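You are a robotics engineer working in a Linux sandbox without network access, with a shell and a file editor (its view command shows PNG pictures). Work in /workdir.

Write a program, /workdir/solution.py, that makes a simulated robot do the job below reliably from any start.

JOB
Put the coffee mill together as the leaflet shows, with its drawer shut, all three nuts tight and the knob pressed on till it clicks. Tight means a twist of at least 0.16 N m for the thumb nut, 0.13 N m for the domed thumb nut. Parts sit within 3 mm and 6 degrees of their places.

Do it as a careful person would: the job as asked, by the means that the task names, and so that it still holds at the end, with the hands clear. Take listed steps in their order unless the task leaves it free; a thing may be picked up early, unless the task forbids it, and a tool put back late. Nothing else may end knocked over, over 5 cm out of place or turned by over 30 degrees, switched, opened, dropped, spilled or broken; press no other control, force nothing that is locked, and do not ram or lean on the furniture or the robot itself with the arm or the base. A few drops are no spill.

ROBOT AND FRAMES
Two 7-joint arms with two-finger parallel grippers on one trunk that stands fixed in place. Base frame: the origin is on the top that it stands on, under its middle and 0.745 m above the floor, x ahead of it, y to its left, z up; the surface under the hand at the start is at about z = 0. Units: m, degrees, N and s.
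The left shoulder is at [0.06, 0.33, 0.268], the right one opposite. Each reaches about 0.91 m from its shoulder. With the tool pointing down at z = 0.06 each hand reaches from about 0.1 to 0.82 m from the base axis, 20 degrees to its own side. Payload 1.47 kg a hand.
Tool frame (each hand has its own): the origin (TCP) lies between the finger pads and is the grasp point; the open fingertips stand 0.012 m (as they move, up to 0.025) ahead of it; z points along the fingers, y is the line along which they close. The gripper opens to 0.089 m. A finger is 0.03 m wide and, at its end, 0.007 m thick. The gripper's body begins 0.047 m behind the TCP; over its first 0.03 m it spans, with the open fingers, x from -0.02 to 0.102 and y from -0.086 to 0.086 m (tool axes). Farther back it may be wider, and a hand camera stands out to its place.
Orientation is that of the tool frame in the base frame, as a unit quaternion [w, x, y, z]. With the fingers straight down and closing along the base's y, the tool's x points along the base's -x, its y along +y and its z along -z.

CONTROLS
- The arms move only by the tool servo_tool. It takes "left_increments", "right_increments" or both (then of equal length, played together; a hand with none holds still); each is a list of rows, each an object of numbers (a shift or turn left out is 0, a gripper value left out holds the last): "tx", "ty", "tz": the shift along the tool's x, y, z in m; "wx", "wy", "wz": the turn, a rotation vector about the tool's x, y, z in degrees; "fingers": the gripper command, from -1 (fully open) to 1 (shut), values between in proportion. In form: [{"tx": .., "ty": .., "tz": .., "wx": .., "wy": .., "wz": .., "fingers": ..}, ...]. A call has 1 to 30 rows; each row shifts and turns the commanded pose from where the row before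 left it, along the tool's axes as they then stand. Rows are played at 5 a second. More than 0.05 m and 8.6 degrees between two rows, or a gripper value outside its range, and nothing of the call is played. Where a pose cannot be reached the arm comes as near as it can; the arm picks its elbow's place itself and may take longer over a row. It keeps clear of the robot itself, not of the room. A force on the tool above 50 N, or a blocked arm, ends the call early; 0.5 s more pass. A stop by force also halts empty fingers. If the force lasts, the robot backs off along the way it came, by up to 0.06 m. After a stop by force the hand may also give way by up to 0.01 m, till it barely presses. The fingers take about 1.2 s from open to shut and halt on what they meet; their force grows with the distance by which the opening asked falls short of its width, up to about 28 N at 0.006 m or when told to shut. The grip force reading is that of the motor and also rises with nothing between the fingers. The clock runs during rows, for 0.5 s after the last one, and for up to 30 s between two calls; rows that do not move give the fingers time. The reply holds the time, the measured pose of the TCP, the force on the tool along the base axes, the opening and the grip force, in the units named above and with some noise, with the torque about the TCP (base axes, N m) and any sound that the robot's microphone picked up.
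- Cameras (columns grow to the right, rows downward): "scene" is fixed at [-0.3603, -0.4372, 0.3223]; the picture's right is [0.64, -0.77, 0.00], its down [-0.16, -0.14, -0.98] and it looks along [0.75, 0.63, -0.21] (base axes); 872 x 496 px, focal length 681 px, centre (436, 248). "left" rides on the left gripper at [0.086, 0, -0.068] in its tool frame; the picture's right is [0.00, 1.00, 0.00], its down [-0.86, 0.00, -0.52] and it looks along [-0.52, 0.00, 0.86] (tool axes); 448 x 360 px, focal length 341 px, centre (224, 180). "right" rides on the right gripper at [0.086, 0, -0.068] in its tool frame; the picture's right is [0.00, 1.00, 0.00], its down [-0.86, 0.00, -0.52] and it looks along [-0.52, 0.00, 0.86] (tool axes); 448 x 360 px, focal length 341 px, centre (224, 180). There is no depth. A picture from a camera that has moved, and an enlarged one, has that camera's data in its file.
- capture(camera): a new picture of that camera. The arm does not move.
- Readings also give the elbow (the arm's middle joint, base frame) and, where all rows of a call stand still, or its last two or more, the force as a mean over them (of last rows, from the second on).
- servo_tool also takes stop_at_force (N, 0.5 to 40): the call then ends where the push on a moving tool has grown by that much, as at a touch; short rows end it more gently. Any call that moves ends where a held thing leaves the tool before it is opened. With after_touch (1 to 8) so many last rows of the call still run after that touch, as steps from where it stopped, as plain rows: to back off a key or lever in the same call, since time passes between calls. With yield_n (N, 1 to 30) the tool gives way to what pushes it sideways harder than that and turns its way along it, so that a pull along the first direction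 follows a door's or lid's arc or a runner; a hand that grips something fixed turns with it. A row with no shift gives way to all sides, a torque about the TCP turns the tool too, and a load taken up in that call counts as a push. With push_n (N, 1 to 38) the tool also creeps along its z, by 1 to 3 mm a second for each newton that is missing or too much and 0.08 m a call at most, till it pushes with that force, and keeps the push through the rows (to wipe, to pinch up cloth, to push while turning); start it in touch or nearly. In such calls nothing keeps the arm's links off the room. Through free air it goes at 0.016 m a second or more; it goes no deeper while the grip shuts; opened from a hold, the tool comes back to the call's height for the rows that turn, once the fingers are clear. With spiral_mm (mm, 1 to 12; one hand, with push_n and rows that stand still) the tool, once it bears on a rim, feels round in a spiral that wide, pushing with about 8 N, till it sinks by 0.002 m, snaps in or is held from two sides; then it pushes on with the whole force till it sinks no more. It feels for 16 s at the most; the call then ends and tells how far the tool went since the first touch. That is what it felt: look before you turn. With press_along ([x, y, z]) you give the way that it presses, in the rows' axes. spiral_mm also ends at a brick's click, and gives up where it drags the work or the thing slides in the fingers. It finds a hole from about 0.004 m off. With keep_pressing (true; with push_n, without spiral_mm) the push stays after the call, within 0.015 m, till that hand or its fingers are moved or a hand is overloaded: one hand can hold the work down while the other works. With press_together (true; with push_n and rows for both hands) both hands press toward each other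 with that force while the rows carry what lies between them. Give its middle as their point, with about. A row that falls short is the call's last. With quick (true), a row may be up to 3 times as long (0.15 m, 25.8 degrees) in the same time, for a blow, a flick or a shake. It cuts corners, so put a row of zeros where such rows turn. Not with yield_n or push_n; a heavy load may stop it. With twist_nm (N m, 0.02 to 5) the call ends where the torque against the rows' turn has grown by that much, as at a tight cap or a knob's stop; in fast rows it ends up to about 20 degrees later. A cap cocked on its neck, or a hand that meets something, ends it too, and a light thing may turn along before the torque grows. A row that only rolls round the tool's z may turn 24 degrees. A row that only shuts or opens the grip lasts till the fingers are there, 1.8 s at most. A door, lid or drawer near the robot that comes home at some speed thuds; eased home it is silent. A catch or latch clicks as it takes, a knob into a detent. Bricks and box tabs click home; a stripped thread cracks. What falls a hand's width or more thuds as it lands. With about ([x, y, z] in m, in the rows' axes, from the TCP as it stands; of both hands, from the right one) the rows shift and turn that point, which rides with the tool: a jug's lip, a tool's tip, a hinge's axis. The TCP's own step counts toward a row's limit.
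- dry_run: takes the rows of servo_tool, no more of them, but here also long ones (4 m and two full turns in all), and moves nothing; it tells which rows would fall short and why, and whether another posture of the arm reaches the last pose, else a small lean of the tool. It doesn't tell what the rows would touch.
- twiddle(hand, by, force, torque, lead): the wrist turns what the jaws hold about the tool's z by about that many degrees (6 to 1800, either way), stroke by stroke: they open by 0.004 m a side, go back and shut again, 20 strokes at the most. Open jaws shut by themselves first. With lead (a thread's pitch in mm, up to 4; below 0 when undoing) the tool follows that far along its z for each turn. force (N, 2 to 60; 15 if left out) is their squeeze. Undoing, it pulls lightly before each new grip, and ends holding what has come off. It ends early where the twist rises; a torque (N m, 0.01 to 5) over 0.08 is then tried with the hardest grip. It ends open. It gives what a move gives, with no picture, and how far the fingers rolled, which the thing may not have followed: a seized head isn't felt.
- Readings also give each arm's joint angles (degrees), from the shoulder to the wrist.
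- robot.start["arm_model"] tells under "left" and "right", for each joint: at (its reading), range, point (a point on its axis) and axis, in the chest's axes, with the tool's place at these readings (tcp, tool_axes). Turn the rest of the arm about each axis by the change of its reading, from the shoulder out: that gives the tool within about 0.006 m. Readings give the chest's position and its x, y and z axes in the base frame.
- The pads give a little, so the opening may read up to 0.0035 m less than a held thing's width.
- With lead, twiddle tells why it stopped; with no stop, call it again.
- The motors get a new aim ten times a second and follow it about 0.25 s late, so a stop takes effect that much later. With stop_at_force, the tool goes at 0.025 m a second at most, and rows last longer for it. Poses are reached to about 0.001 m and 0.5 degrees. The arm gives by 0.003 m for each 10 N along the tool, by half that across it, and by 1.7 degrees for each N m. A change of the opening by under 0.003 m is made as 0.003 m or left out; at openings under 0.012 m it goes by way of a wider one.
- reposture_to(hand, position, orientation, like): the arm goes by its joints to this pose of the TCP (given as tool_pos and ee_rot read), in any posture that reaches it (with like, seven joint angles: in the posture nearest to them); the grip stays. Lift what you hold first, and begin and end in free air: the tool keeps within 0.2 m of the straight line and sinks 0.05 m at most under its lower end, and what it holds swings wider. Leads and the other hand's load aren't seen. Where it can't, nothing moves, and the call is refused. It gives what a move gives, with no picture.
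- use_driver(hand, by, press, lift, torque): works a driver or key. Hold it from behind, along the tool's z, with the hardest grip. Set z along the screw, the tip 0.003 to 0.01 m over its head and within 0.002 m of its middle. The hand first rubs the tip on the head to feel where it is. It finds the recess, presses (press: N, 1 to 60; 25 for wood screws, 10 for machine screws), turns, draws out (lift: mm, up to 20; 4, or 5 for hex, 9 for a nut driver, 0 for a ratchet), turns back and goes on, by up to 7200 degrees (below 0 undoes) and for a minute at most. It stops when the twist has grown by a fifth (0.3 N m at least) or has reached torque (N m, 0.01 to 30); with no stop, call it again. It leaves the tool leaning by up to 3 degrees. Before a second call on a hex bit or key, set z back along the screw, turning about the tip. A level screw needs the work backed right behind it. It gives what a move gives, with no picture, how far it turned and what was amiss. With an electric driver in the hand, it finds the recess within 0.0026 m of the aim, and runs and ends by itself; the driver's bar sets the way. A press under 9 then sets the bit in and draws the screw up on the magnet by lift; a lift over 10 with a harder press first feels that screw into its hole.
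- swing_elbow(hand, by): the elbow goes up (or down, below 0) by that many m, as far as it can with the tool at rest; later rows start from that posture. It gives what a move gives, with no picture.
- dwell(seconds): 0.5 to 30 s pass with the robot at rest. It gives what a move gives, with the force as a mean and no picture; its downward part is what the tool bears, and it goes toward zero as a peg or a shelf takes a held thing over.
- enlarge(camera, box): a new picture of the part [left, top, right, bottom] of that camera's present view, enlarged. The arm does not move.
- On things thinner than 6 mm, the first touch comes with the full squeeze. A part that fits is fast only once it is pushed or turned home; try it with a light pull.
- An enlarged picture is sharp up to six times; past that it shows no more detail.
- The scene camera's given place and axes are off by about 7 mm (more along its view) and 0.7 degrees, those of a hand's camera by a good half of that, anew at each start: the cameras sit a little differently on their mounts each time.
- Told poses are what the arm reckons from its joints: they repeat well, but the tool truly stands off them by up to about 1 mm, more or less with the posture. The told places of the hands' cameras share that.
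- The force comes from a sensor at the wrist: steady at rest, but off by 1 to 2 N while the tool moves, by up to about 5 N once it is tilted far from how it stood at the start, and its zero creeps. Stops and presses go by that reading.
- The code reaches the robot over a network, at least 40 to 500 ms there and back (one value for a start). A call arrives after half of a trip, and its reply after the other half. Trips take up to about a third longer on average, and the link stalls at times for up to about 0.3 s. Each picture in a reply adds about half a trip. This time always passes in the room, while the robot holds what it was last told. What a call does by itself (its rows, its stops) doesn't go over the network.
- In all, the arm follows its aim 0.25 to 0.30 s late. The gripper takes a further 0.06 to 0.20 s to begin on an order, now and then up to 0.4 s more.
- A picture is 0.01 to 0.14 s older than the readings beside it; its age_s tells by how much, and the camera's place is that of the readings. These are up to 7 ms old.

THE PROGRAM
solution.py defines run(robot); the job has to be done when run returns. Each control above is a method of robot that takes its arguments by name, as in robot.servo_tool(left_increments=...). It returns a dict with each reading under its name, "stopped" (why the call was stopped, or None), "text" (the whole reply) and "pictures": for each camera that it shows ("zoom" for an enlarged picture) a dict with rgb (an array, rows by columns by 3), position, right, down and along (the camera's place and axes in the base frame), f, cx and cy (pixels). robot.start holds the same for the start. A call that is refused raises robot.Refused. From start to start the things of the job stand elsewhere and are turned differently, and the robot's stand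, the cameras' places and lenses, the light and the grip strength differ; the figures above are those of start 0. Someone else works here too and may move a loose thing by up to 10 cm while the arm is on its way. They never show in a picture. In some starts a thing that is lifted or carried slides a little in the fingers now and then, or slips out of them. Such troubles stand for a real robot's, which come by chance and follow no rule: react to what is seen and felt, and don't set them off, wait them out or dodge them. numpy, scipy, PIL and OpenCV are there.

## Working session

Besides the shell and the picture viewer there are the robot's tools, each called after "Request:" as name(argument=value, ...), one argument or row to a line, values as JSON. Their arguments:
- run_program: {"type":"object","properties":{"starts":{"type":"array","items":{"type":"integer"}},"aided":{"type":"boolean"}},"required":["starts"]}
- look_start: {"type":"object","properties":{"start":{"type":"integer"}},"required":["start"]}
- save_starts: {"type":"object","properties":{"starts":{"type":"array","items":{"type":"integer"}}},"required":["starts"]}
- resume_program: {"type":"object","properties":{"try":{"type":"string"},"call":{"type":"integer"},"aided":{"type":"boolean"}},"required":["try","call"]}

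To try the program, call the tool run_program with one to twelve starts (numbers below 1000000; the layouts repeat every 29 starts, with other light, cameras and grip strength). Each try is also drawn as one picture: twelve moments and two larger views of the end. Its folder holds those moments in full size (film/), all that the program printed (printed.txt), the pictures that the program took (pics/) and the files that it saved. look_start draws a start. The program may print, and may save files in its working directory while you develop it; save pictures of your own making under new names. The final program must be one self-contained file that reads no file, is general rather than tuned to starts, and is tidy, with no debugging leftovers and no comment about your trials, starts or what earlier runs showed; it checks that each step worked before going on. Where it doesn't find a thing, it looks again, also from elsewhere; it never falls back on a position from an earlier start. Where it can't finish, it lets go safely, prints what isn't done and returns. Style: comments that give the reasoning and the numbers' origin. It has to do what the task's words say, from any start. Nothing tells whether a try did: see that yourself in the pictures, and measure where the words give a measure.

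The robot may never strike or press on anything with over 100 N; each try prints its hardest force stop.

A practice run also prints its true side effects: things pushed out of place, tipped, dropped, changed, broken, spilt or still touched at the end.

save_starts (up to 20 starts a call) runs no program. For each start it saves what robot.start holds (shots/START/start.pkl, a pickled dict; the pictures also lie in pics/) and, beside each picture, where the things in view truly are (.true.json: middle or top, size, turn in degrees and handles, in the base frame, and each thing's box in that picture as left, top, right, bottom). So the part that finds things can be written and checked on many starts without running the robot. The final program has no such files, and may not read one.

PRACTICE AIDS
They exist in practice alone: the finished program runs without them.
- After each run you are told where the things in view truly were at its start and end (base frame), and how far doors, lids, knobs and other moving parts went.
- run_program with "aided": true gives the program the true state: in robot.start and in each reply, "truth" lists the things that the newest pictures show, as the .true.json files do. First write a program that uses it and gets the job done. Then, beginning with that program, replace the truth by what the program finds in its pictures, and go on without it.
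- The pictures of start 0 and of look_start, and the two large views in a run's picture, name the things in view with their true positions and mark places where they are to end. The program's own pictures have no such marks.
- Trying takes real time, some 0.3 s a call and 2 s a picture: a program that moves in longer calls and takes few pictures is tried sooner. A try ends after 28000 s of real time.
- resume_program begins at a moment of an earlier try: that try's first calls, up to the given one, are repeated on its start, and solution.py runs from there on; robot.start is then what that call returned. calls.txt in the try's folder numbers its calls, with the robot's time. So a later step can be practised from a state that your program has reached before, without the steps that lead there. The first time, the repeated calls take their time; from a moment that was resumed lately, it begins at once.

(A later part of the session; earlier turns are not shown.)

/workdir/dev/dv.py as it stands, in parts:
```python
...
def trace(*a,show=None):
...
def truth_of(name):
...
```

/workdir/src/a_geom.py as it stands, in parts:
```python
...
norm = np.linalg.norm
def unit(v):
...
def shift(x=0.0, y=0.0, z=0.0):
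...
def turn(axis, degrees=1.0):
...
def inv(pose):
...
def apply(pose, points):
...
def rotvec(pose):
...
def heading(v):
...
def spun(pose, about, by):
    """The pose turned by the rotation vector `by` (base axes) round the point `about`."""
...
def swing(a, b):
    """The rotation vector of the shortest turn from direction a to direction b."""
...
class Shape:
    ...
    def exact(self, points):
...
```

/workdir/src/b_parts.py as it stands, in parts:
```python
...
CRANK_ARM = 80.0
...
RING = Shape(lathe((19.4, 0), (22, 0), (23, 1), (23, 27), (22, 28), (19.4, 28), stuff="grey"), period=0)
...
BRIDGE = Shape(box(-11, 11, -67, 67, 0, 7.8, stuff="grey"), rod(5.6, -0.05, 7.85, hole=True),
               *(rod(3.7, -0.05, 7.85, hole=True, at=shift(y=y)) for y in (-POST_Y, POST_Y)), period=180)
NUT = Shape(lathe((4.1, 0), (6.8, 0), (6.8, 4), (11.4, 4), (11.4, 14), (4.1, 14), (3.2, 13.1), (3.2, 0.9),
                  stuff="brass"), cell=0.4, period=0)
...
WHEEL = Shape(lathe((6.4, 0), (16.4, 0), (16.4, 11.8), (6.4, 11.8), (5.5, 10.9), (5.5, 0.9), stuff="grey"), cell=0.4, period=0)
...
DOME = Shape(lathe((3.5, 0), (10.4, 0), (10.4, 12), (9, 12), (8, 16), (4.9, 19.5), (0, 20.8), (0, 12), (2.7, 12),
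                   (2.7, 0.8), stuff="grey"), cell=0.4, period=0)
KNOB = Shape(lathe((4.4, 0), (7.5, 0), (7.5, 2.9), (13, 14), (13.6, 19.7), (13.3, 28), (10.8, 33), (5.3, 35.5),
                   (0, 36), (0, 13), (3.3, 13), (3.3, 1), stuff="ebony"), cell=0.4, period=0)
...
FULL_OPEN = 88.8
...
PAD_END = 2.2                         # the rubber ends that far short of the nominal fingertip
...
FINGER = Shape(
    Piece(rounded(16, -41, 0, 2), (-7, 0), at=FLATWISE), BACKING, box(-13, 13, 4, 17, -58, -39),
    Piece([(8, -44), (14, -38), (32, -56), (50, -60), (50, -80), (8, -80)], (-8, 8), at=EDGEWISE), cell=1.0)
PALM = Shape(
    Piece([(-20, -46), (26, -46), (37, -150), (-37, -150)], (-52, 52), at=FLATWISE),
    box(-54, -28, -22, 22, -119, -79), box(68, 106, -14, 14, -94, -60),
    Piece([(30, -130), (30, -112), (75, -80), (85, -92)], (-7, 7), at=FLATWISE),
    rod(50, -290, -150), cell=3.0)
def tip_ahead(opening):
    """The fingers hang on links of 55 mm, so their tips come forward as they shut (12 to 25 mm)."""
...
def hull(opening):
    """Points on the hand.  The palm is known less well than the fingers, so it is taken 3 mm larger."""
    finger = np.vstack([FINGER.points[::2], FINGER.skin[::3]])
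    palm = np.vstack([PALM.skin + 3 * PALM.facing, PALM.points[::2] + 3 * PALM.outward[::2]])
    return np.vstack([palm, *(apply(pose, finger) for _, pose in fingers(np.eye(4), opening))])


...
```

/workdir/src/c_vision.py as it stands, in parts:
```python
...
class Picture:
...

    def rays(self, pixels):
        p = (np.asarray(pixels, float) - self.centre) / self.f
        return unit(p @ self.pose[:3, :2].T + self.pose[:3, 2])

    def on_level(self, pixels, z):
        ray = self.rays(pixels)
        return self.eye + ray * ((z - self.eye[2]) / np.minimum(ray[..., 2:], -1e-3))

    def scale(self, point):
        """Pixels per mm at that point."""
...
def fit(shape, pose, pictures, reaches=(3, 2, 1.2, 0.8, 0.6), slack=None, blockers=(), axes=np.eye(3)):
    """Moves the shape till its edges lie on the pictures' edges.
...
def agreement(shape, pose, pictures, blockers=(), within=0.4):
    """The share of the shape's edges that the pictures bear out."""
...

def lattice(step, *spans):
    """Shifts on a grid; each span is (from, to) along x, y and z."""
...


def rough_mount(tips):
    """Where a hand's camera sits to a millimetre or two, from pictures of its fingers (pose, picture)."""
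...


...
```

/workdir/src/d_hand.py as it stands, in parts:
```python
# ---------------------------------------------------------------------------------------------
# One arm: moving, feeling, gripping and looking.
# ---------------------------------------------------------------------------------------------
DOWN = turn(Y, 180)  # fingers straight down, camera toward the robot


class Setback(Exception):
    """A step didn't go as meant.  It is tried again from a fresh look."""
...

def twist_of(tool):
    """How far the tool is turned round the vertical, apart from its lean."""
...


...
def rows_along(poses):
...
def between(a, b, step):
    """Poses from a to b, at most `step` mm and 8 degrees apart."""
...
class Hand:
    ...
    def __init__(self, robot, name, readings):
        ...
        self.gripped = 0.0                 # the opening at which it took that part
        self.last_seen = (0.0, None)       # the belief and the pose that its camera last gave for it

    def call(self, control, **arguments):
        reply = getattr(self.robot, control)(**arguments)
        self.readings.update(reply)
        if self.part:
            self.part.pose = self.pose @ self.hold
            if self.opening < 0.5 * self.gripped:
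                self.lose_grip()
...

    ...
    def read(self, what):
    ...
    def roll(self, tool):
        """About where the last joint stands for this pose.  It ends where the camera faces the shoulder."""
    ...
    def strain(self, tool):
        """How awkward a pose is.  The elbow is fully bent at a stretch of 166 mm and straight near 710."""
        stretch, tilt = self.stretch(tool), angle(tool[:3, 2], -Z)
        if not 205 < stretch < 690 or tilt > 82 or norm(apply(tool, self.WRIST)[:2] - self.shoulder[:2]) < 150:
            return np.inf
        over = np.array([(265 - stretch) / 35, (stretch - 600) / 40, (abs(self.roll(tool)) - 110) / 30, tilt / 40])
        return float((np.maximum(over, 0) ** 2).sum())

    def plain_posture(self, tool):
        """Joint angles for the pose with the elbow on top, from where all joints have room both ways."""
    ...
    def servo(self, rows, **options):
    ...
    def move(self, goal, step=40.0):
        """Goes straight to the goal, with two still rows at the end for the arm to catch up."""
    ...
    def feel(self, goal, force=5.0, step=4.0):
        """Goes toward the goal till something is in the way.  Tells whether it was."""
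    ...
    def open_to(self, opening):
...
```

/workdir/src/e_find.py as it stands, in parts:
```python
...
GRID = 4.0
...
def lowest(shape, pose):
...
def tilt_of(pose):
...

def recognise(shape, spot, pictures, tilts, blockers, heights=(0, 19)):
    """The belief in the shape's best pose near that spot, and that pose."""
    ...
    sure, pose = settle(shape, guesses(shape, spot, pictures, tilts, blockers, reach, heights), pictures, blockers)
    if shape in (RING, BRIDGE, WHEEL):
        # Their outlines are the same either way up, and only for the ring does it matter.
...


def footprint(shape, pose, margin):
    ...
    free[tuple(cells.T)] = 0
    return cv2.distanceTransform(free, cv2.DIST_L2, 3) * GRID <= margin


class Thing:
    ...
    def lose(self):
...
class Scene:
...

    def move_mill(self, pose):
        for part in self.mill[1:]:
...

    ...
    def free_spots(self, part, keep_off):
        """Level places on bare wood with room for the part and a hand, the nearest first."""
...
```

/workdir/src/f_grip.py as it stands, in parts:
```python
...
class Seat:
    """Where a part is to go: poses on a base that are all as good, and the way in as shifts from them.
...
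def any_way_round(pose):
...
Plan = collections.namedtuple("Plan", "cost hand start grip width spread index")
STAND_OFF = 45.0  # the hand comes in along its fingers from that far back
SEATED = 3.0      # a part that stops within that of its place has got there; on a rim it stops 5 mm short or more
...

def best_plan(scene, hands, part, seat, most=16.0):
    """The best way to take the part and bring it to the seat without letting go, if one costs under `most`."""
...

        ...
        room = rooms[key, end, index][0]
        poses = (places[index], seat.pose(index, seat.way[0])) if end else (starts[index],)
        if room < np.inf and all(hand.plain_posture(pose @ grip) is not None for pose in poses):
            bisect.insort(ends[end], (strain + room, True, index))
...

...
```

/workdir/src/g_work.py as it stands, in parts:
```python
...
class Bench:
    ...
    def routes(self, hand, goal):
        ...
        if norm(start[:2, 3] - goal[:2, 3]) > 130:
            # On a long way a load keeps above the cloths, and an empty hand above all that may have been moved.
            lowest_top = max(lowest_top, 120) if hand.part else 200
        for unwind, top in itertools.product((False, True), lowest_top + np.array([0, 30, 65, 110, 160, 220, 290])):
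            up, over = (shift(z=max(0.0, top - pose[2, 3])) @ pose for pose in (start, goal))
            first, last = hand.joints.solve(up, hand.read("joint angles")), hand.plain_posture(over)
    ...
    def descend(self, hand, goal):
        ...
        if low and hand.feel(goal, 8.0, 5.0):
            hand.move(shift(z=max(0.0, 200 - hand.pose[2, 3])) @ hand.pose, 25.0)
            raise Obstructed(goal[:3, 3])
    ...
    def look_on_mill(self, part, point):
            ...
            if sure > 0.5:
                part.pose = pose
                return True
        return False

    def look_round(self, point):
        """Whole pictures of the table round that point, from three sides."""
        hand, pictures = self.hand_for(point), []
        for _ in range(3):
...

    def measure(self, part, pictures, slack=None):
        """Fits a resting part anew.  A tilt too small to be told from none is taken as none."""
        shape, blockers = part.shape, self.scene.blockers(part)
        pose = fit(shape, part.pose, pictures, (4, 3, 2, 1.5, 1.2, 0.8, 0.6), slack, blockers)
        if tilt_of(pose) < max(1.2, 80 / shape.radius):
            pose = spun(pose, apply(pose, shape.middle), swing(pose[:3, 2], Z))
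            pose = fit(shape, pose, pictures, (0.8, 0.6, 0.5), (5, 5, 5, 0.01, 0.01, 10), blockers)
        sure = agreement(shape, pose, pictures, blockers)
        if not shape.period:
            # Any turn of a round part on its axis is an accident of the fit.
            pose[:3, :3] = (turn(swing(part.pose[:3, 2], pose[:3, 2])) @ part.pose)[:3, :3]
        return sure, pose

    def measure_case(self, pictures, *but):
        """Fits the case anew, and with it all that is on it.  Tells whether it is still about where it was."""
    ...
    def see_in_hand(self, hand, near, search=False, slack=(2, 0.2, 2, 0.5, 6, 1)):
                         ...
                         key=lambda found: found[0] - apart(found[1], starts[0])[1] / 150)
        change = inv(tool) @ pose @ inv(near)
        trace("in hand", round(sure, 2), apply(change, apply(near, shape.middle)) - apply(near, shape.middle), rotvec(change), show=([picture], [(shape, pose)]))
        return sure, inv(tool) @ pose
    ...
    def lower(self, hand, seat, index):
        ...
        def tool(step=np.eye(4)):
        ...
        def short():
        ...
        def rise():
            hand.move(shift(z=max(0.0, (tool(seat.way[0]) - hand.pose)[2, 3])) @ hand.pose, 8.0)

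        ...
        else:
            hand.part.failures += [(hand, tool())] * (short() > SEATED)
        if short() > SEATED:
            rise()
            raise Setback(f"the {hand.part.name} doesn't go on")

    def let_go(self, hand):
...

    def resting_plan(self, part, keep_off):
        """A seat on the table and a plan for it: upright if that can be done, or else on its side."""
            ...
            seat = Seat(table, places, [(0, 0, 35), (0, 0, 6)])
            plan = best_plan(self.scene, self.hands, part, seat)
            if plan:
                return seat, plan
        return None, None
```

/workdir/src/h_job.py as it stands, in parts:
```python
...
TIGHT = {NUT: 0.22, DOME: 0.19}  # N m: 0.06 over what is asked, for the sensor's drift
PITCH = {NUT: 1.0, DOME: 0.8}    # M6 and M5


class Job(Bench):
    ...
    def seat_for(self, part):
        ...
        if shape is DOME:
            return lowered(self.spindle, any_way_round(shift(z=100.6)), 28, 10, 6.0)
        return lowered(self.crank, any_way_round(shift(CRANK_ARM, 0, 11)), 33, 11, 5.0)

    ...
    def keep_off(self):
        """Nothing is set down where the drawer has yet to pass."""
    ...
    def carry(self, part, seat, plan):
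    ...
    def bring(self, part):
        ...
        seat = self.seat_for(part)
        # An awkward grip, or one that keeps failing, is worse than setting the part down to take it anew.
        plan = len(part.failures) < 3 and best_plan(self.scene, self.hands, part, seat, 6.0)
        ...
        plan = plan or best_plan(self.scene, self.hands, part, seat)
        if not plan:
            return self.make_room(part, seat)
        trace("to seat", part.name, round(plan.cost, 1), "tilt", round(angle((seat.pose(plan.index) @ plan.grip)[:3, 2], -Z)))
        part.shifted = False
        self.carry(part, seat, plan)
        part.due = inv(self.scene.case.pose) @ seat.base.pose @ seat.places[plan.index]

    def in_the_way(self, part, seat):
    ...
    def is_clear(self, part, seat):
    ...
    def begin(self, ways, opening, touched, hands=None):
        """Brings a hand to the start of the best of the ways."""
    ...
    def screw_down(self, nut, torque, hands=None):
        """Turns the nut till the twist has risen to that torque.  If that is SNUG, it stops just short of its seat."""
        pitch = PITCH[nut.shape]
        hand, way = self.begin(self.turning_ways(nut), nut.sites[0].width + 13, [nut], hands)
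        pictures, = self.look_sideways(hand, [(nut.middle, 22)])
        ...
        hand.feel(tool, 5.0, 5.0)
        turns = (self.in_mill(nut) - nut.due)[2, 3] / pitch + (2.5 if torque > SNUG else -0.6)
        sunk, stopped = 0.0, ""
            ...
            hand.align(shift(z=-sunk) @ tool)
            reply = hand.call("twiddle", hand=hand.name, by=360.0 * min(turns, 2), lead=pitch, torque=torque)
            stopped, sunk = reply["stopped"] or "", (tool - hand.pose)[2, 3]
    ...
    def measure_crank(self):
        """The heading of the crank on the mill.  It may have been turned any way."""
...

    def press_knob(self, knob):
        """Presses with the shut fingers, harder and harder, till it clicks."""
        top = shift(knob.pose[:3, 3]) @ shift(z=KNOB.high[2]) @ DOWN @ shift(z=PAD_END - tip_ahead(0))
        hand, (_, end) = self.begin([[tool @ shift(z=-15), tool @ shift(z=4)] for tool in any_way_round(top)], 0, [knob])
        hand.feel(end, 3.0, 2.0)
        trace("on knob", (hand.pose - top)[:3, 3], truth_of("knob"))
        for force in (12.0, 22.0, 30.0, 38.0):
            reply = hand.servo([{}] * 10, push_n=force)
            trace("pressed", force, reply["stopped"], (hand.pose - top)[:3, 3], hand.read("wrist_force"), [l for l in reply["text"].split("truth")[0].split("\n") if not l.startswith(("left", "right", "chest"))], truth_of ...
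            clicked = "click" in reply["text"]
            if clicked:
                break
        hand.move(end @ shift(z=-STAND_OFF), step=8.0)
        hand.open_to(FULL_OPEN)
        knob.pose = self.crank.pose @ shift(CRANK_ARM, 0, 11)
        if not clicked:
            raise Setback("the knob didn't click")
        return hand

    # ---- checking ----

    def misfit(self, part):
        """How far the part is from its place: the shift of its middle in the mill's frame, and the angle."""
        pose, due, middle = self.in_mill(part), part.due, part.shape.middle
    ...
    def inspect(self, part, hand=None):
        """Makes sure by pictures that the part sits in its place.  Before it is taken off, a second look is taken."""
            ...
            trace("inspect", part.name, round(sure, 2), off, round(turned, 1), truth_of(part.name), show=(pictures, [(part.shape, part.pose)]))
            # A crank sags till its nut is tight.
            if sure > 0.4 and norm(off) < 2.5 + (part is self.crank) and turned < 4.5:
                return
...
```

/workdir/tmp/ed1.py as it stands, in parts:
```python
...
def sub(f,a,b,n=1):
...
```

```bash
cd /workdir && python3 - <<'E'
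import sys; sys.path.insert(0,'tmp')
from ed1 import *
f='src/g_work.py'
sub(f,'''        else:
            hand.part.failures += [(hand, tool())] * (short() > SEATED)
        if short() > SEATED:
            rise()
''','''        if short() > SEATED:
            hand.part.failures.append((hand, tool()))
            rise()
''')
between(f,'    def measure(self, part, pictures, slack=None):','    def measure_case','''    def measure(self, part, pictures, slack=None):
        """Fits a resting part anew, and gives the belief with the pose."""
        shape, blockers = part.shape, self.scene.blockers(part)
        pose = fit(shape, part.pose, pictures, (4, 3, 2, 1.5, 1.2, 0.8, 0.6), slack, blockers)
        pose = levelled(shape, pose, pictures, blockers)
        sure = agreement(shape, pose, pictures, blockers)
        if not shape.period:
            # Any turn of a round part on its axis is an accident of the fit.
            pose[:3, :3] = (turn(swing(part.pose[:3, 2], pose[:3, 2])) @ part.pose)[:3, :3]
        return sure, pose

''')
between(f,'    def resting_plan(self, part, keep_off):',None,'''    def resting_plan(self, part, keep_off, most=COSTLIEST):
        """A seat on the table and a plan for it: upright if that can be done, or else on its side."""
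        def handy(place):
            # To stand the part up, a hand has to come leaning halfway over from its top.
            leaning = shift(place[:3, 3]) @ turn(Z, heading(place[:, 2])) @ turn(Y, min(45, tilt_of(place)))
            return min(hand.strain(leaning @ turn(Z, spin) @ DOWN) for hand in self.hands for spin in (0, 180)) < 1.6

        table, spots_free = Thing("table", None, np.eye(4)), self.scene.free_spots(part, keep_off)
        sideways = [turn(axis, 90) for axis in ((Y, -Y, X, -X) if part.shape.period else (Y,))]
        for attitudes in ([np.eye(4)], sideways):
            resting = [shift(z=-lowest(part.shape, pose)) @ pose for pose in attitudes]
            places = [shift(spot) @ spin @ shift(-apply(pose, part.shape.middle) * [1, 1, 0]) @ pose
                      for spot in spots_free for spin in any_way_round(np.eye(4)) for pose in resting]
            seat = Seat(table, list(filter(handy, places)), [(0, 0, 35), (0, 0, 6)])
            plan = best_plan(self.scene, self.hands, part, seat, most)
            if plan:
                return seat, plan
        return None, None
''')
sub(f,'''        part.pose = pose
        if sure < 0.45:
            part.lose()
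        if sure < 0.45 or far > 6 or turned > 10:
            part.failures.pop()
''','''        part.pose = pose
        if sure < 0.45 or far > 6 or turned > 10:
            part.failures.pop()
            part.pose = self.scene.rested(shape, pose)
            if sure < 0.45:
                part.lose()
''')
f='src/e_find.py'
sub(f,'''def recognise(shape''','''def levelled(shape, pose, pictures, blockers):
    """The pose with the part's axis plumb or level, as it is on a flat top, if the pictures allow for that."""
    axis, tilt = pose[:3, 2], tilt_of(pose)
    if not shape.period and shape.radius < 30 and abs(tilt - 90) < 25:
        # Seen from the side, the outline of a short round part hardly shows which end is nearer.
        to, slack = unit(axis * [1, 1, 0]), (5, 5, 5, 0.01, 0.01, 10)
    elif min(tilt, 180 - tilt) < max(1.2, 80 / shape.radius):
        to, slack = Z * np.sign(axis[2]), (5, 5, 5, 0.01, 0.01, 10)
    else:
        return pose
    level = fit(shape, spun(pose, apply(pose, shape.middle), swing(axis, to)), pictures, (1.2, 0.8, 0.6, 0.5), slack, blockers)
    return level if agreement(shape, level, pictures, blockers) > agreement(shape, pose, pictures, blockers) - 0.06 else pose


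def recognise(shape''')
sub(f,'''    if not shape.period and shape.radius < 30 and abs(tilt - 90) < 25:
        # Seen from the side, the outline of a short round part hardly shows which end is nearer.
        to, slack = unit(axis * [1, 1, 0]), (5, 5, 5, 0.01, 0.01, 10)
    elif min(tilt, 180 - tilt) < max(1.2, 80 / shape.radius):
        to, slack = Z * np.sign(axis[2]), (5, 5, 5, 0.01, 0.01, 10)
    else:
        return pose
    level = fit(shape, spun(pose, apply(pose, shape.middle), swing(axis, to)), pictures, (1.2, 0.8, 0.6, 0.5), slack, blockers)
    return level if agreement(shape, level, pictures, blockers) > agreement(shape, pose, pictures, blockers) - 0.06 else pose
''','''    if not shape.period and shape.radius < 30 and abs(tilt - 90) < 25:
        # Seen from the side, the outline of a short round part hardly shows which end is nearer.
        to = unit(axis * [1, 1, 0])
    elif min(tilt, 180 - tilt) < max(1.2, 80 / shape.radius):
        to = Z * np.sign(axis[2])
    else:
        return pose
    level = spun(pose, apply(pose, shape.middle), swing(axis, to))
    level = fit(shape, level, pictures, (1.2, 0.8, 0.6, 0.5), (5, 5, 5, 0.01, 0.01, 10), blockers)
    loss = agreement(shape, pose, pictures, blockers) - agreement(shape, level, pictures, blockers)
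    return level if loss < 0.06 else pose
''')
sub(f,"return cv2.distanceTransform(free, cv2.DIST_L2, 3) * GRID <= margin","return cv2.distanceTransform(free, cv2.DIST_L2, 3) <= margin / GRID")
sub(f,'''    if shape in (RING, BRIDGE, WHEEL):''','''    pose = levelled(shape, pose, pictures, blockers) if sure > 0.4 else pose
    if shape in (RING, BRIDGE, WHEEL):''')
sub(f,'''                        part.pose = pose
                        account_for''','''                        part.pose = self.rested(shape, pose)
                        account_for''')
sub(f,'''    def move_mill(self, pose):''','''    def rested(self, shape, pose):
        """Pictures give heights to about 1 mm, so a part is taken to touch the board or table that it is that near."""
        points = apply(pose, shape.points)
        above = min([points[:, 2].min()] + [board.shape.exact(apply(inv(board.pose), points)).min() for board in self.boards])
        return shift(z=-above) @ pose if abs(above) < 2.5 else pose

    def move_mill(self, pose):''')
f='src/b_parts.py'
sub(f,'''    finger = np.vstack([FINGER.points[::2], FINGER.skin[::3]])
    palm = np.vstack([PALM.skin + 3 * PALM.facing, PALM.points[::2] + 3 * PALM.outward[::2]])
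''','''    finger = np.vstack([FINGER.points[::2], FINGER.skin[::3]])
    front = lattice(4, (-18, 24), (-50, 50), (-43, -43))  # so dense that the spindle can't pass between
    palm = np.vstack([front, PALM.skin + 3 * PALM.facing, PALM.points[::2] + 3 * PALM.outward[::2]])
''')
f='src/c_vision.py'
s=open(f).read(); i=s.index('def lattice'); j=s.index('def rough_mount'); lat=s[i:j]; open(f,'w').write(s[:i]+s[j:])
sub('src/a_geom.py','''

# ---------------------------------------------------------------------------------------------
# Shapes''','\n\n'+lat+'''# ---------------------------------------------------------------------------------------------
# Shapes''')
sub(f,'''    def on_level(self, pixels, z):
        ray = self.rays(pixels)
        return self.eye + ray * ((z - self.eye[2]) / np.minimum(ray[..., 2:], -1e-3))

''','')
sub(f,'''    def rays(self, pixels):
        p = (np.asarray(pixels, float) - self.centre) / self.f
        return unit(p @ self.pose[:3, :2].T + self.pose[:3, 2])

''','')
f='src/d_hand.py'
sub(f,'''        if not 205 < stretch < 690 or tilt > 82 or norm(apply(tool, self.WRIST)[:2] - self.shoulder[:2]) < 150:
            return np.inf
        over = np.array([(265 - stretch) / 35, (stretch - 600) / 40, (abs(self.roll(tool)) - 110) / 30, tilt / 40])
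''','''        roll, out = abs(self.roll(tool)), norm(apply(tool, self.WRIST)[:2] - self.shoulder[:2])
        if not 205 < stretch < 690 or tilt > 82 or roll > 168 or out < 150:
            return np.inf
        over = np.array([(265 - stretch) / 35, (stretch - 600) / 40, (roll - 110) / 30, tilt / 40])
''')
sub(f,'''        self.readings.update(reply)
''','''        self.readings.update(reply)
        self.heard += reply["text"].partition("heard:")[2].split("\\n")[0]
''')
sub(f,'''        self.last_seen = (0.0, None)       # the belief and the pose that its camera last gave for it
''','''        self.last_seen = (0.0, None)       # the belief and the pose that its camera last gave for it
        self.heard = ""                    # the sounds during its moves
''')
f='src/f_grip.py'
sub(f,"def best_plan(scene, hands, part, seat, most=16.0):","def best_plan(scene, hands, part, seat, most=COSTLIEST):")
sub(f,"STAND_OFF = 45.0","COSTLIEST = 16.0  # a plan that is easy in every way costs under 1, and each awkward thing adds some 2 to 4\nSTAND_OFF = 45.0")
sub(f,"""        poses = (places[index], seat.pose(index, seat.way[0])) if end else (starts[index],)
        if room < np.inf and all(hand.plain_posture(pose @ grip) is not None for pose in poses):""","""        tool = (starts, places)[end][index] @ grip
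        above = seat.pose(index, seat.way[0]) @ grip if end else raised(tool @ shift(z=-STAND_OFF), CRUISING)
        if room < np.inf and all(hand.plain_posture(pose) is not None for pose in (tool, above)):""")
sub('src/d_hand.py','''def twist_of(tool):''','''def raised(tool, height):
    return shift(z=max(0.0, height - tool[2, 3])) @ tool


def twist_of(tool):''')
sub('src/d_hand.py','''DOWN = turn(Y, 180)  # fingers straight down, camera toward the robot
''','''DOWN = turn(Y, 180)  # fingers straight down, camera toward the robot
CRUISING = 200.0     # an empty hand at this height clears the mill and all else that may have been moved
''')
f='src/g_work.py'
sub(f,'''            # On a long way a load keeps above the cloths, and an empty hand above all that may have been moved.
            lowest_top = max(lowest_top, 120) if hand.part else 200
''','''            # On a long way a load is kept low, in case it falls, but above the cloths.
            lowest_top = max(lowest_top, 120) if hand.part else CRUISING
''')
sub(f,"up, over = (shift(z=max(0.0, top - pose[2, 3])) @ pose for pose in (start, goal))","up, over = raised(start, top), raised(goal, top)")
sub(f,"hand.move(shift(z=max(0.0, 200 - hand.pose[2, 3])) @ hand.pose, 25.0)","hand.move(raised(hand.pose, CRUISING), 25.0)")
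sub(f,"hand.move(shift(z=max(0.0, (tool(seat.way[0]) - hand.pose)[2, 3])) @ hand.pose, 8.0)","hand.move(raised(hand.pose, tool(seat.way[0])[2, 3]), 8.0)")
sub(f,"        change = inv(tool) @ pose @ inv(near)\n","")
sub(f,"apply(change, apply(near, shape.middle)) - apply(near, shape.middle), rotvec(change)","apply(inv(tool) @ pose, shape.middle) - apply(near, shape.middle), rotvec(inv(tool) @ pose @ inv(near))")
f='src/h_job.py'
sub(f,"PITCH = {NUT: 1.0, DOME: 0.8}    # M6 and M5\n","PITCH = 1.0            # of all three threads\n")
sub(f,"        pitch = PITCH[nut.shape]\n","")
sub(f,"[2, 3] / pitch +","[2, 3] / PITCH +"); sub(f,"lead=pitch","lead=PITCH")
sub(f,"any_way_round(shift(z=100.6)), 28, 10, 6.0)","any_way_round(shift(z=101.2)), 28, 10, 5.8)")
sub(f,"any_way_round(shift(CRANK_ARM, 0, 11)), 33, 11, 5.0)","any_way_round(shift(CRANK_ARM, 0, 11)), 36, 15, 1.5)")
between(f,"        # An awkward grip, or one that keeps failing","        if not plan:\n            return self.make_room",'''        plan = best_plan(self.scene, self.hands, part, seat)
        # An awkward grip, or one that keeps failing, is worse than setting the part down to take it anew.
        limit = plan.cost - 3 if plan and len(part.failures) < 3 else COSTLIEST
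        if limit > 4 and not part.shifted and self.is_clear(part, seat):
            aside, moving = self.resting_plan(part, self.keep_off(), limit)
            if moving:
                trace("setting down", aside.pose(moving.index)[:3, 3], tilt_of(aside.pose(moving.index)), plan and plan.cost)
                self.carry(part, aside, moving)
                part.shifted = tilt_of(part.pose) < 20
                return
''')
sub(f,"        part.shifted = False\n        self.carry(part, seat, plan)","        part.shifted = False\n        for hand in self.hands:\n            hand.heard = \"\"\n        self.carry(part, seat, plan)")
between(f,"    def press_knob(self, knob):","    # ---- checking",'''    def press_knob(self, knob):
        """Presses with the shut fingers, harder and harder, till it clicks."""
        def clicked():
            return any(sound in hand.heard for hand in self.hands for sound in ("snap", "click"))

        top = shift(knob.pose[:3, 3]) @ shift(z=KNOB.high[2]) @ DOWN @ shift(z=PAD_END - tip_ahead(0))
        hand, (_, end) = self.begin([[tool @ shift(z=-15), tool @ shift(z=4)] for tool in any_way_round(top)], 0, [knob])
        hand.feel(end, 3.0, 2.0)
        trace("on knob", (hand.pose - top)[:3, 3], truth_of("knob"))
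        for force in (14.0, 26.0, 38.0):
            hand.servo([{}] * 10, push_n=force)
            trace("pressed", force, (hand.pose - top)[:3, 3], hand.read("wrist_force"), [h.heard for h in self.hands], truth_of("knob"))
            if clicked():
                break
        # The arm gives under the push, so the first 10 mm or so of the way back only ease that.
        hand.servo(rows_along(between(hand.pose, hand.pose @ shift(z=-STAND_OFF - 10), 6.0)) + [{}, {}])
        hand.open_to(FULL_OPEN)
        self.measure_crank()
        if not clicked():
            self.inspect(knob)
            raise Setback("the knob didn't click")

''')
sub(f,'''            # A crank sags till its nut is tight.
            if sure > 0.4 and norm(off) < 2.5 + (part is self.crank) and turned < 4.5:''','''            # A crank sags by up to 6 degrees till its nut is tight.
            sag = part is self.crank and not self.dome.done
            if sure > 0.4 and norm(off) < 2.5 + 1.5 * sag and turned < 4.5 + 3.5 * sag:''')
E
python3 dev/lint.py; python3 tmp/q1.py 2>&1 | grep -v "^[a-z ]* \["
```

```text
2339 lines
[[  -1.     -0.02    0.01  318.57]
[[ -0.51   0.86  -0.   345.78]
None 15.907783269882202
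[[  -0.04    0.05    1.    260.96]
(np.float64(6.3316450127953265), 'right') 3.4194109439849854
[array([ 319.98, -450.42,  329.56]), array([319.99,  23.18, 273.67])] 3628
```

```bash
cd /workdir && echo '{"all":{"until":"found","limit":1200}}' > dev/cfg.json
```

```text
(no output)
```

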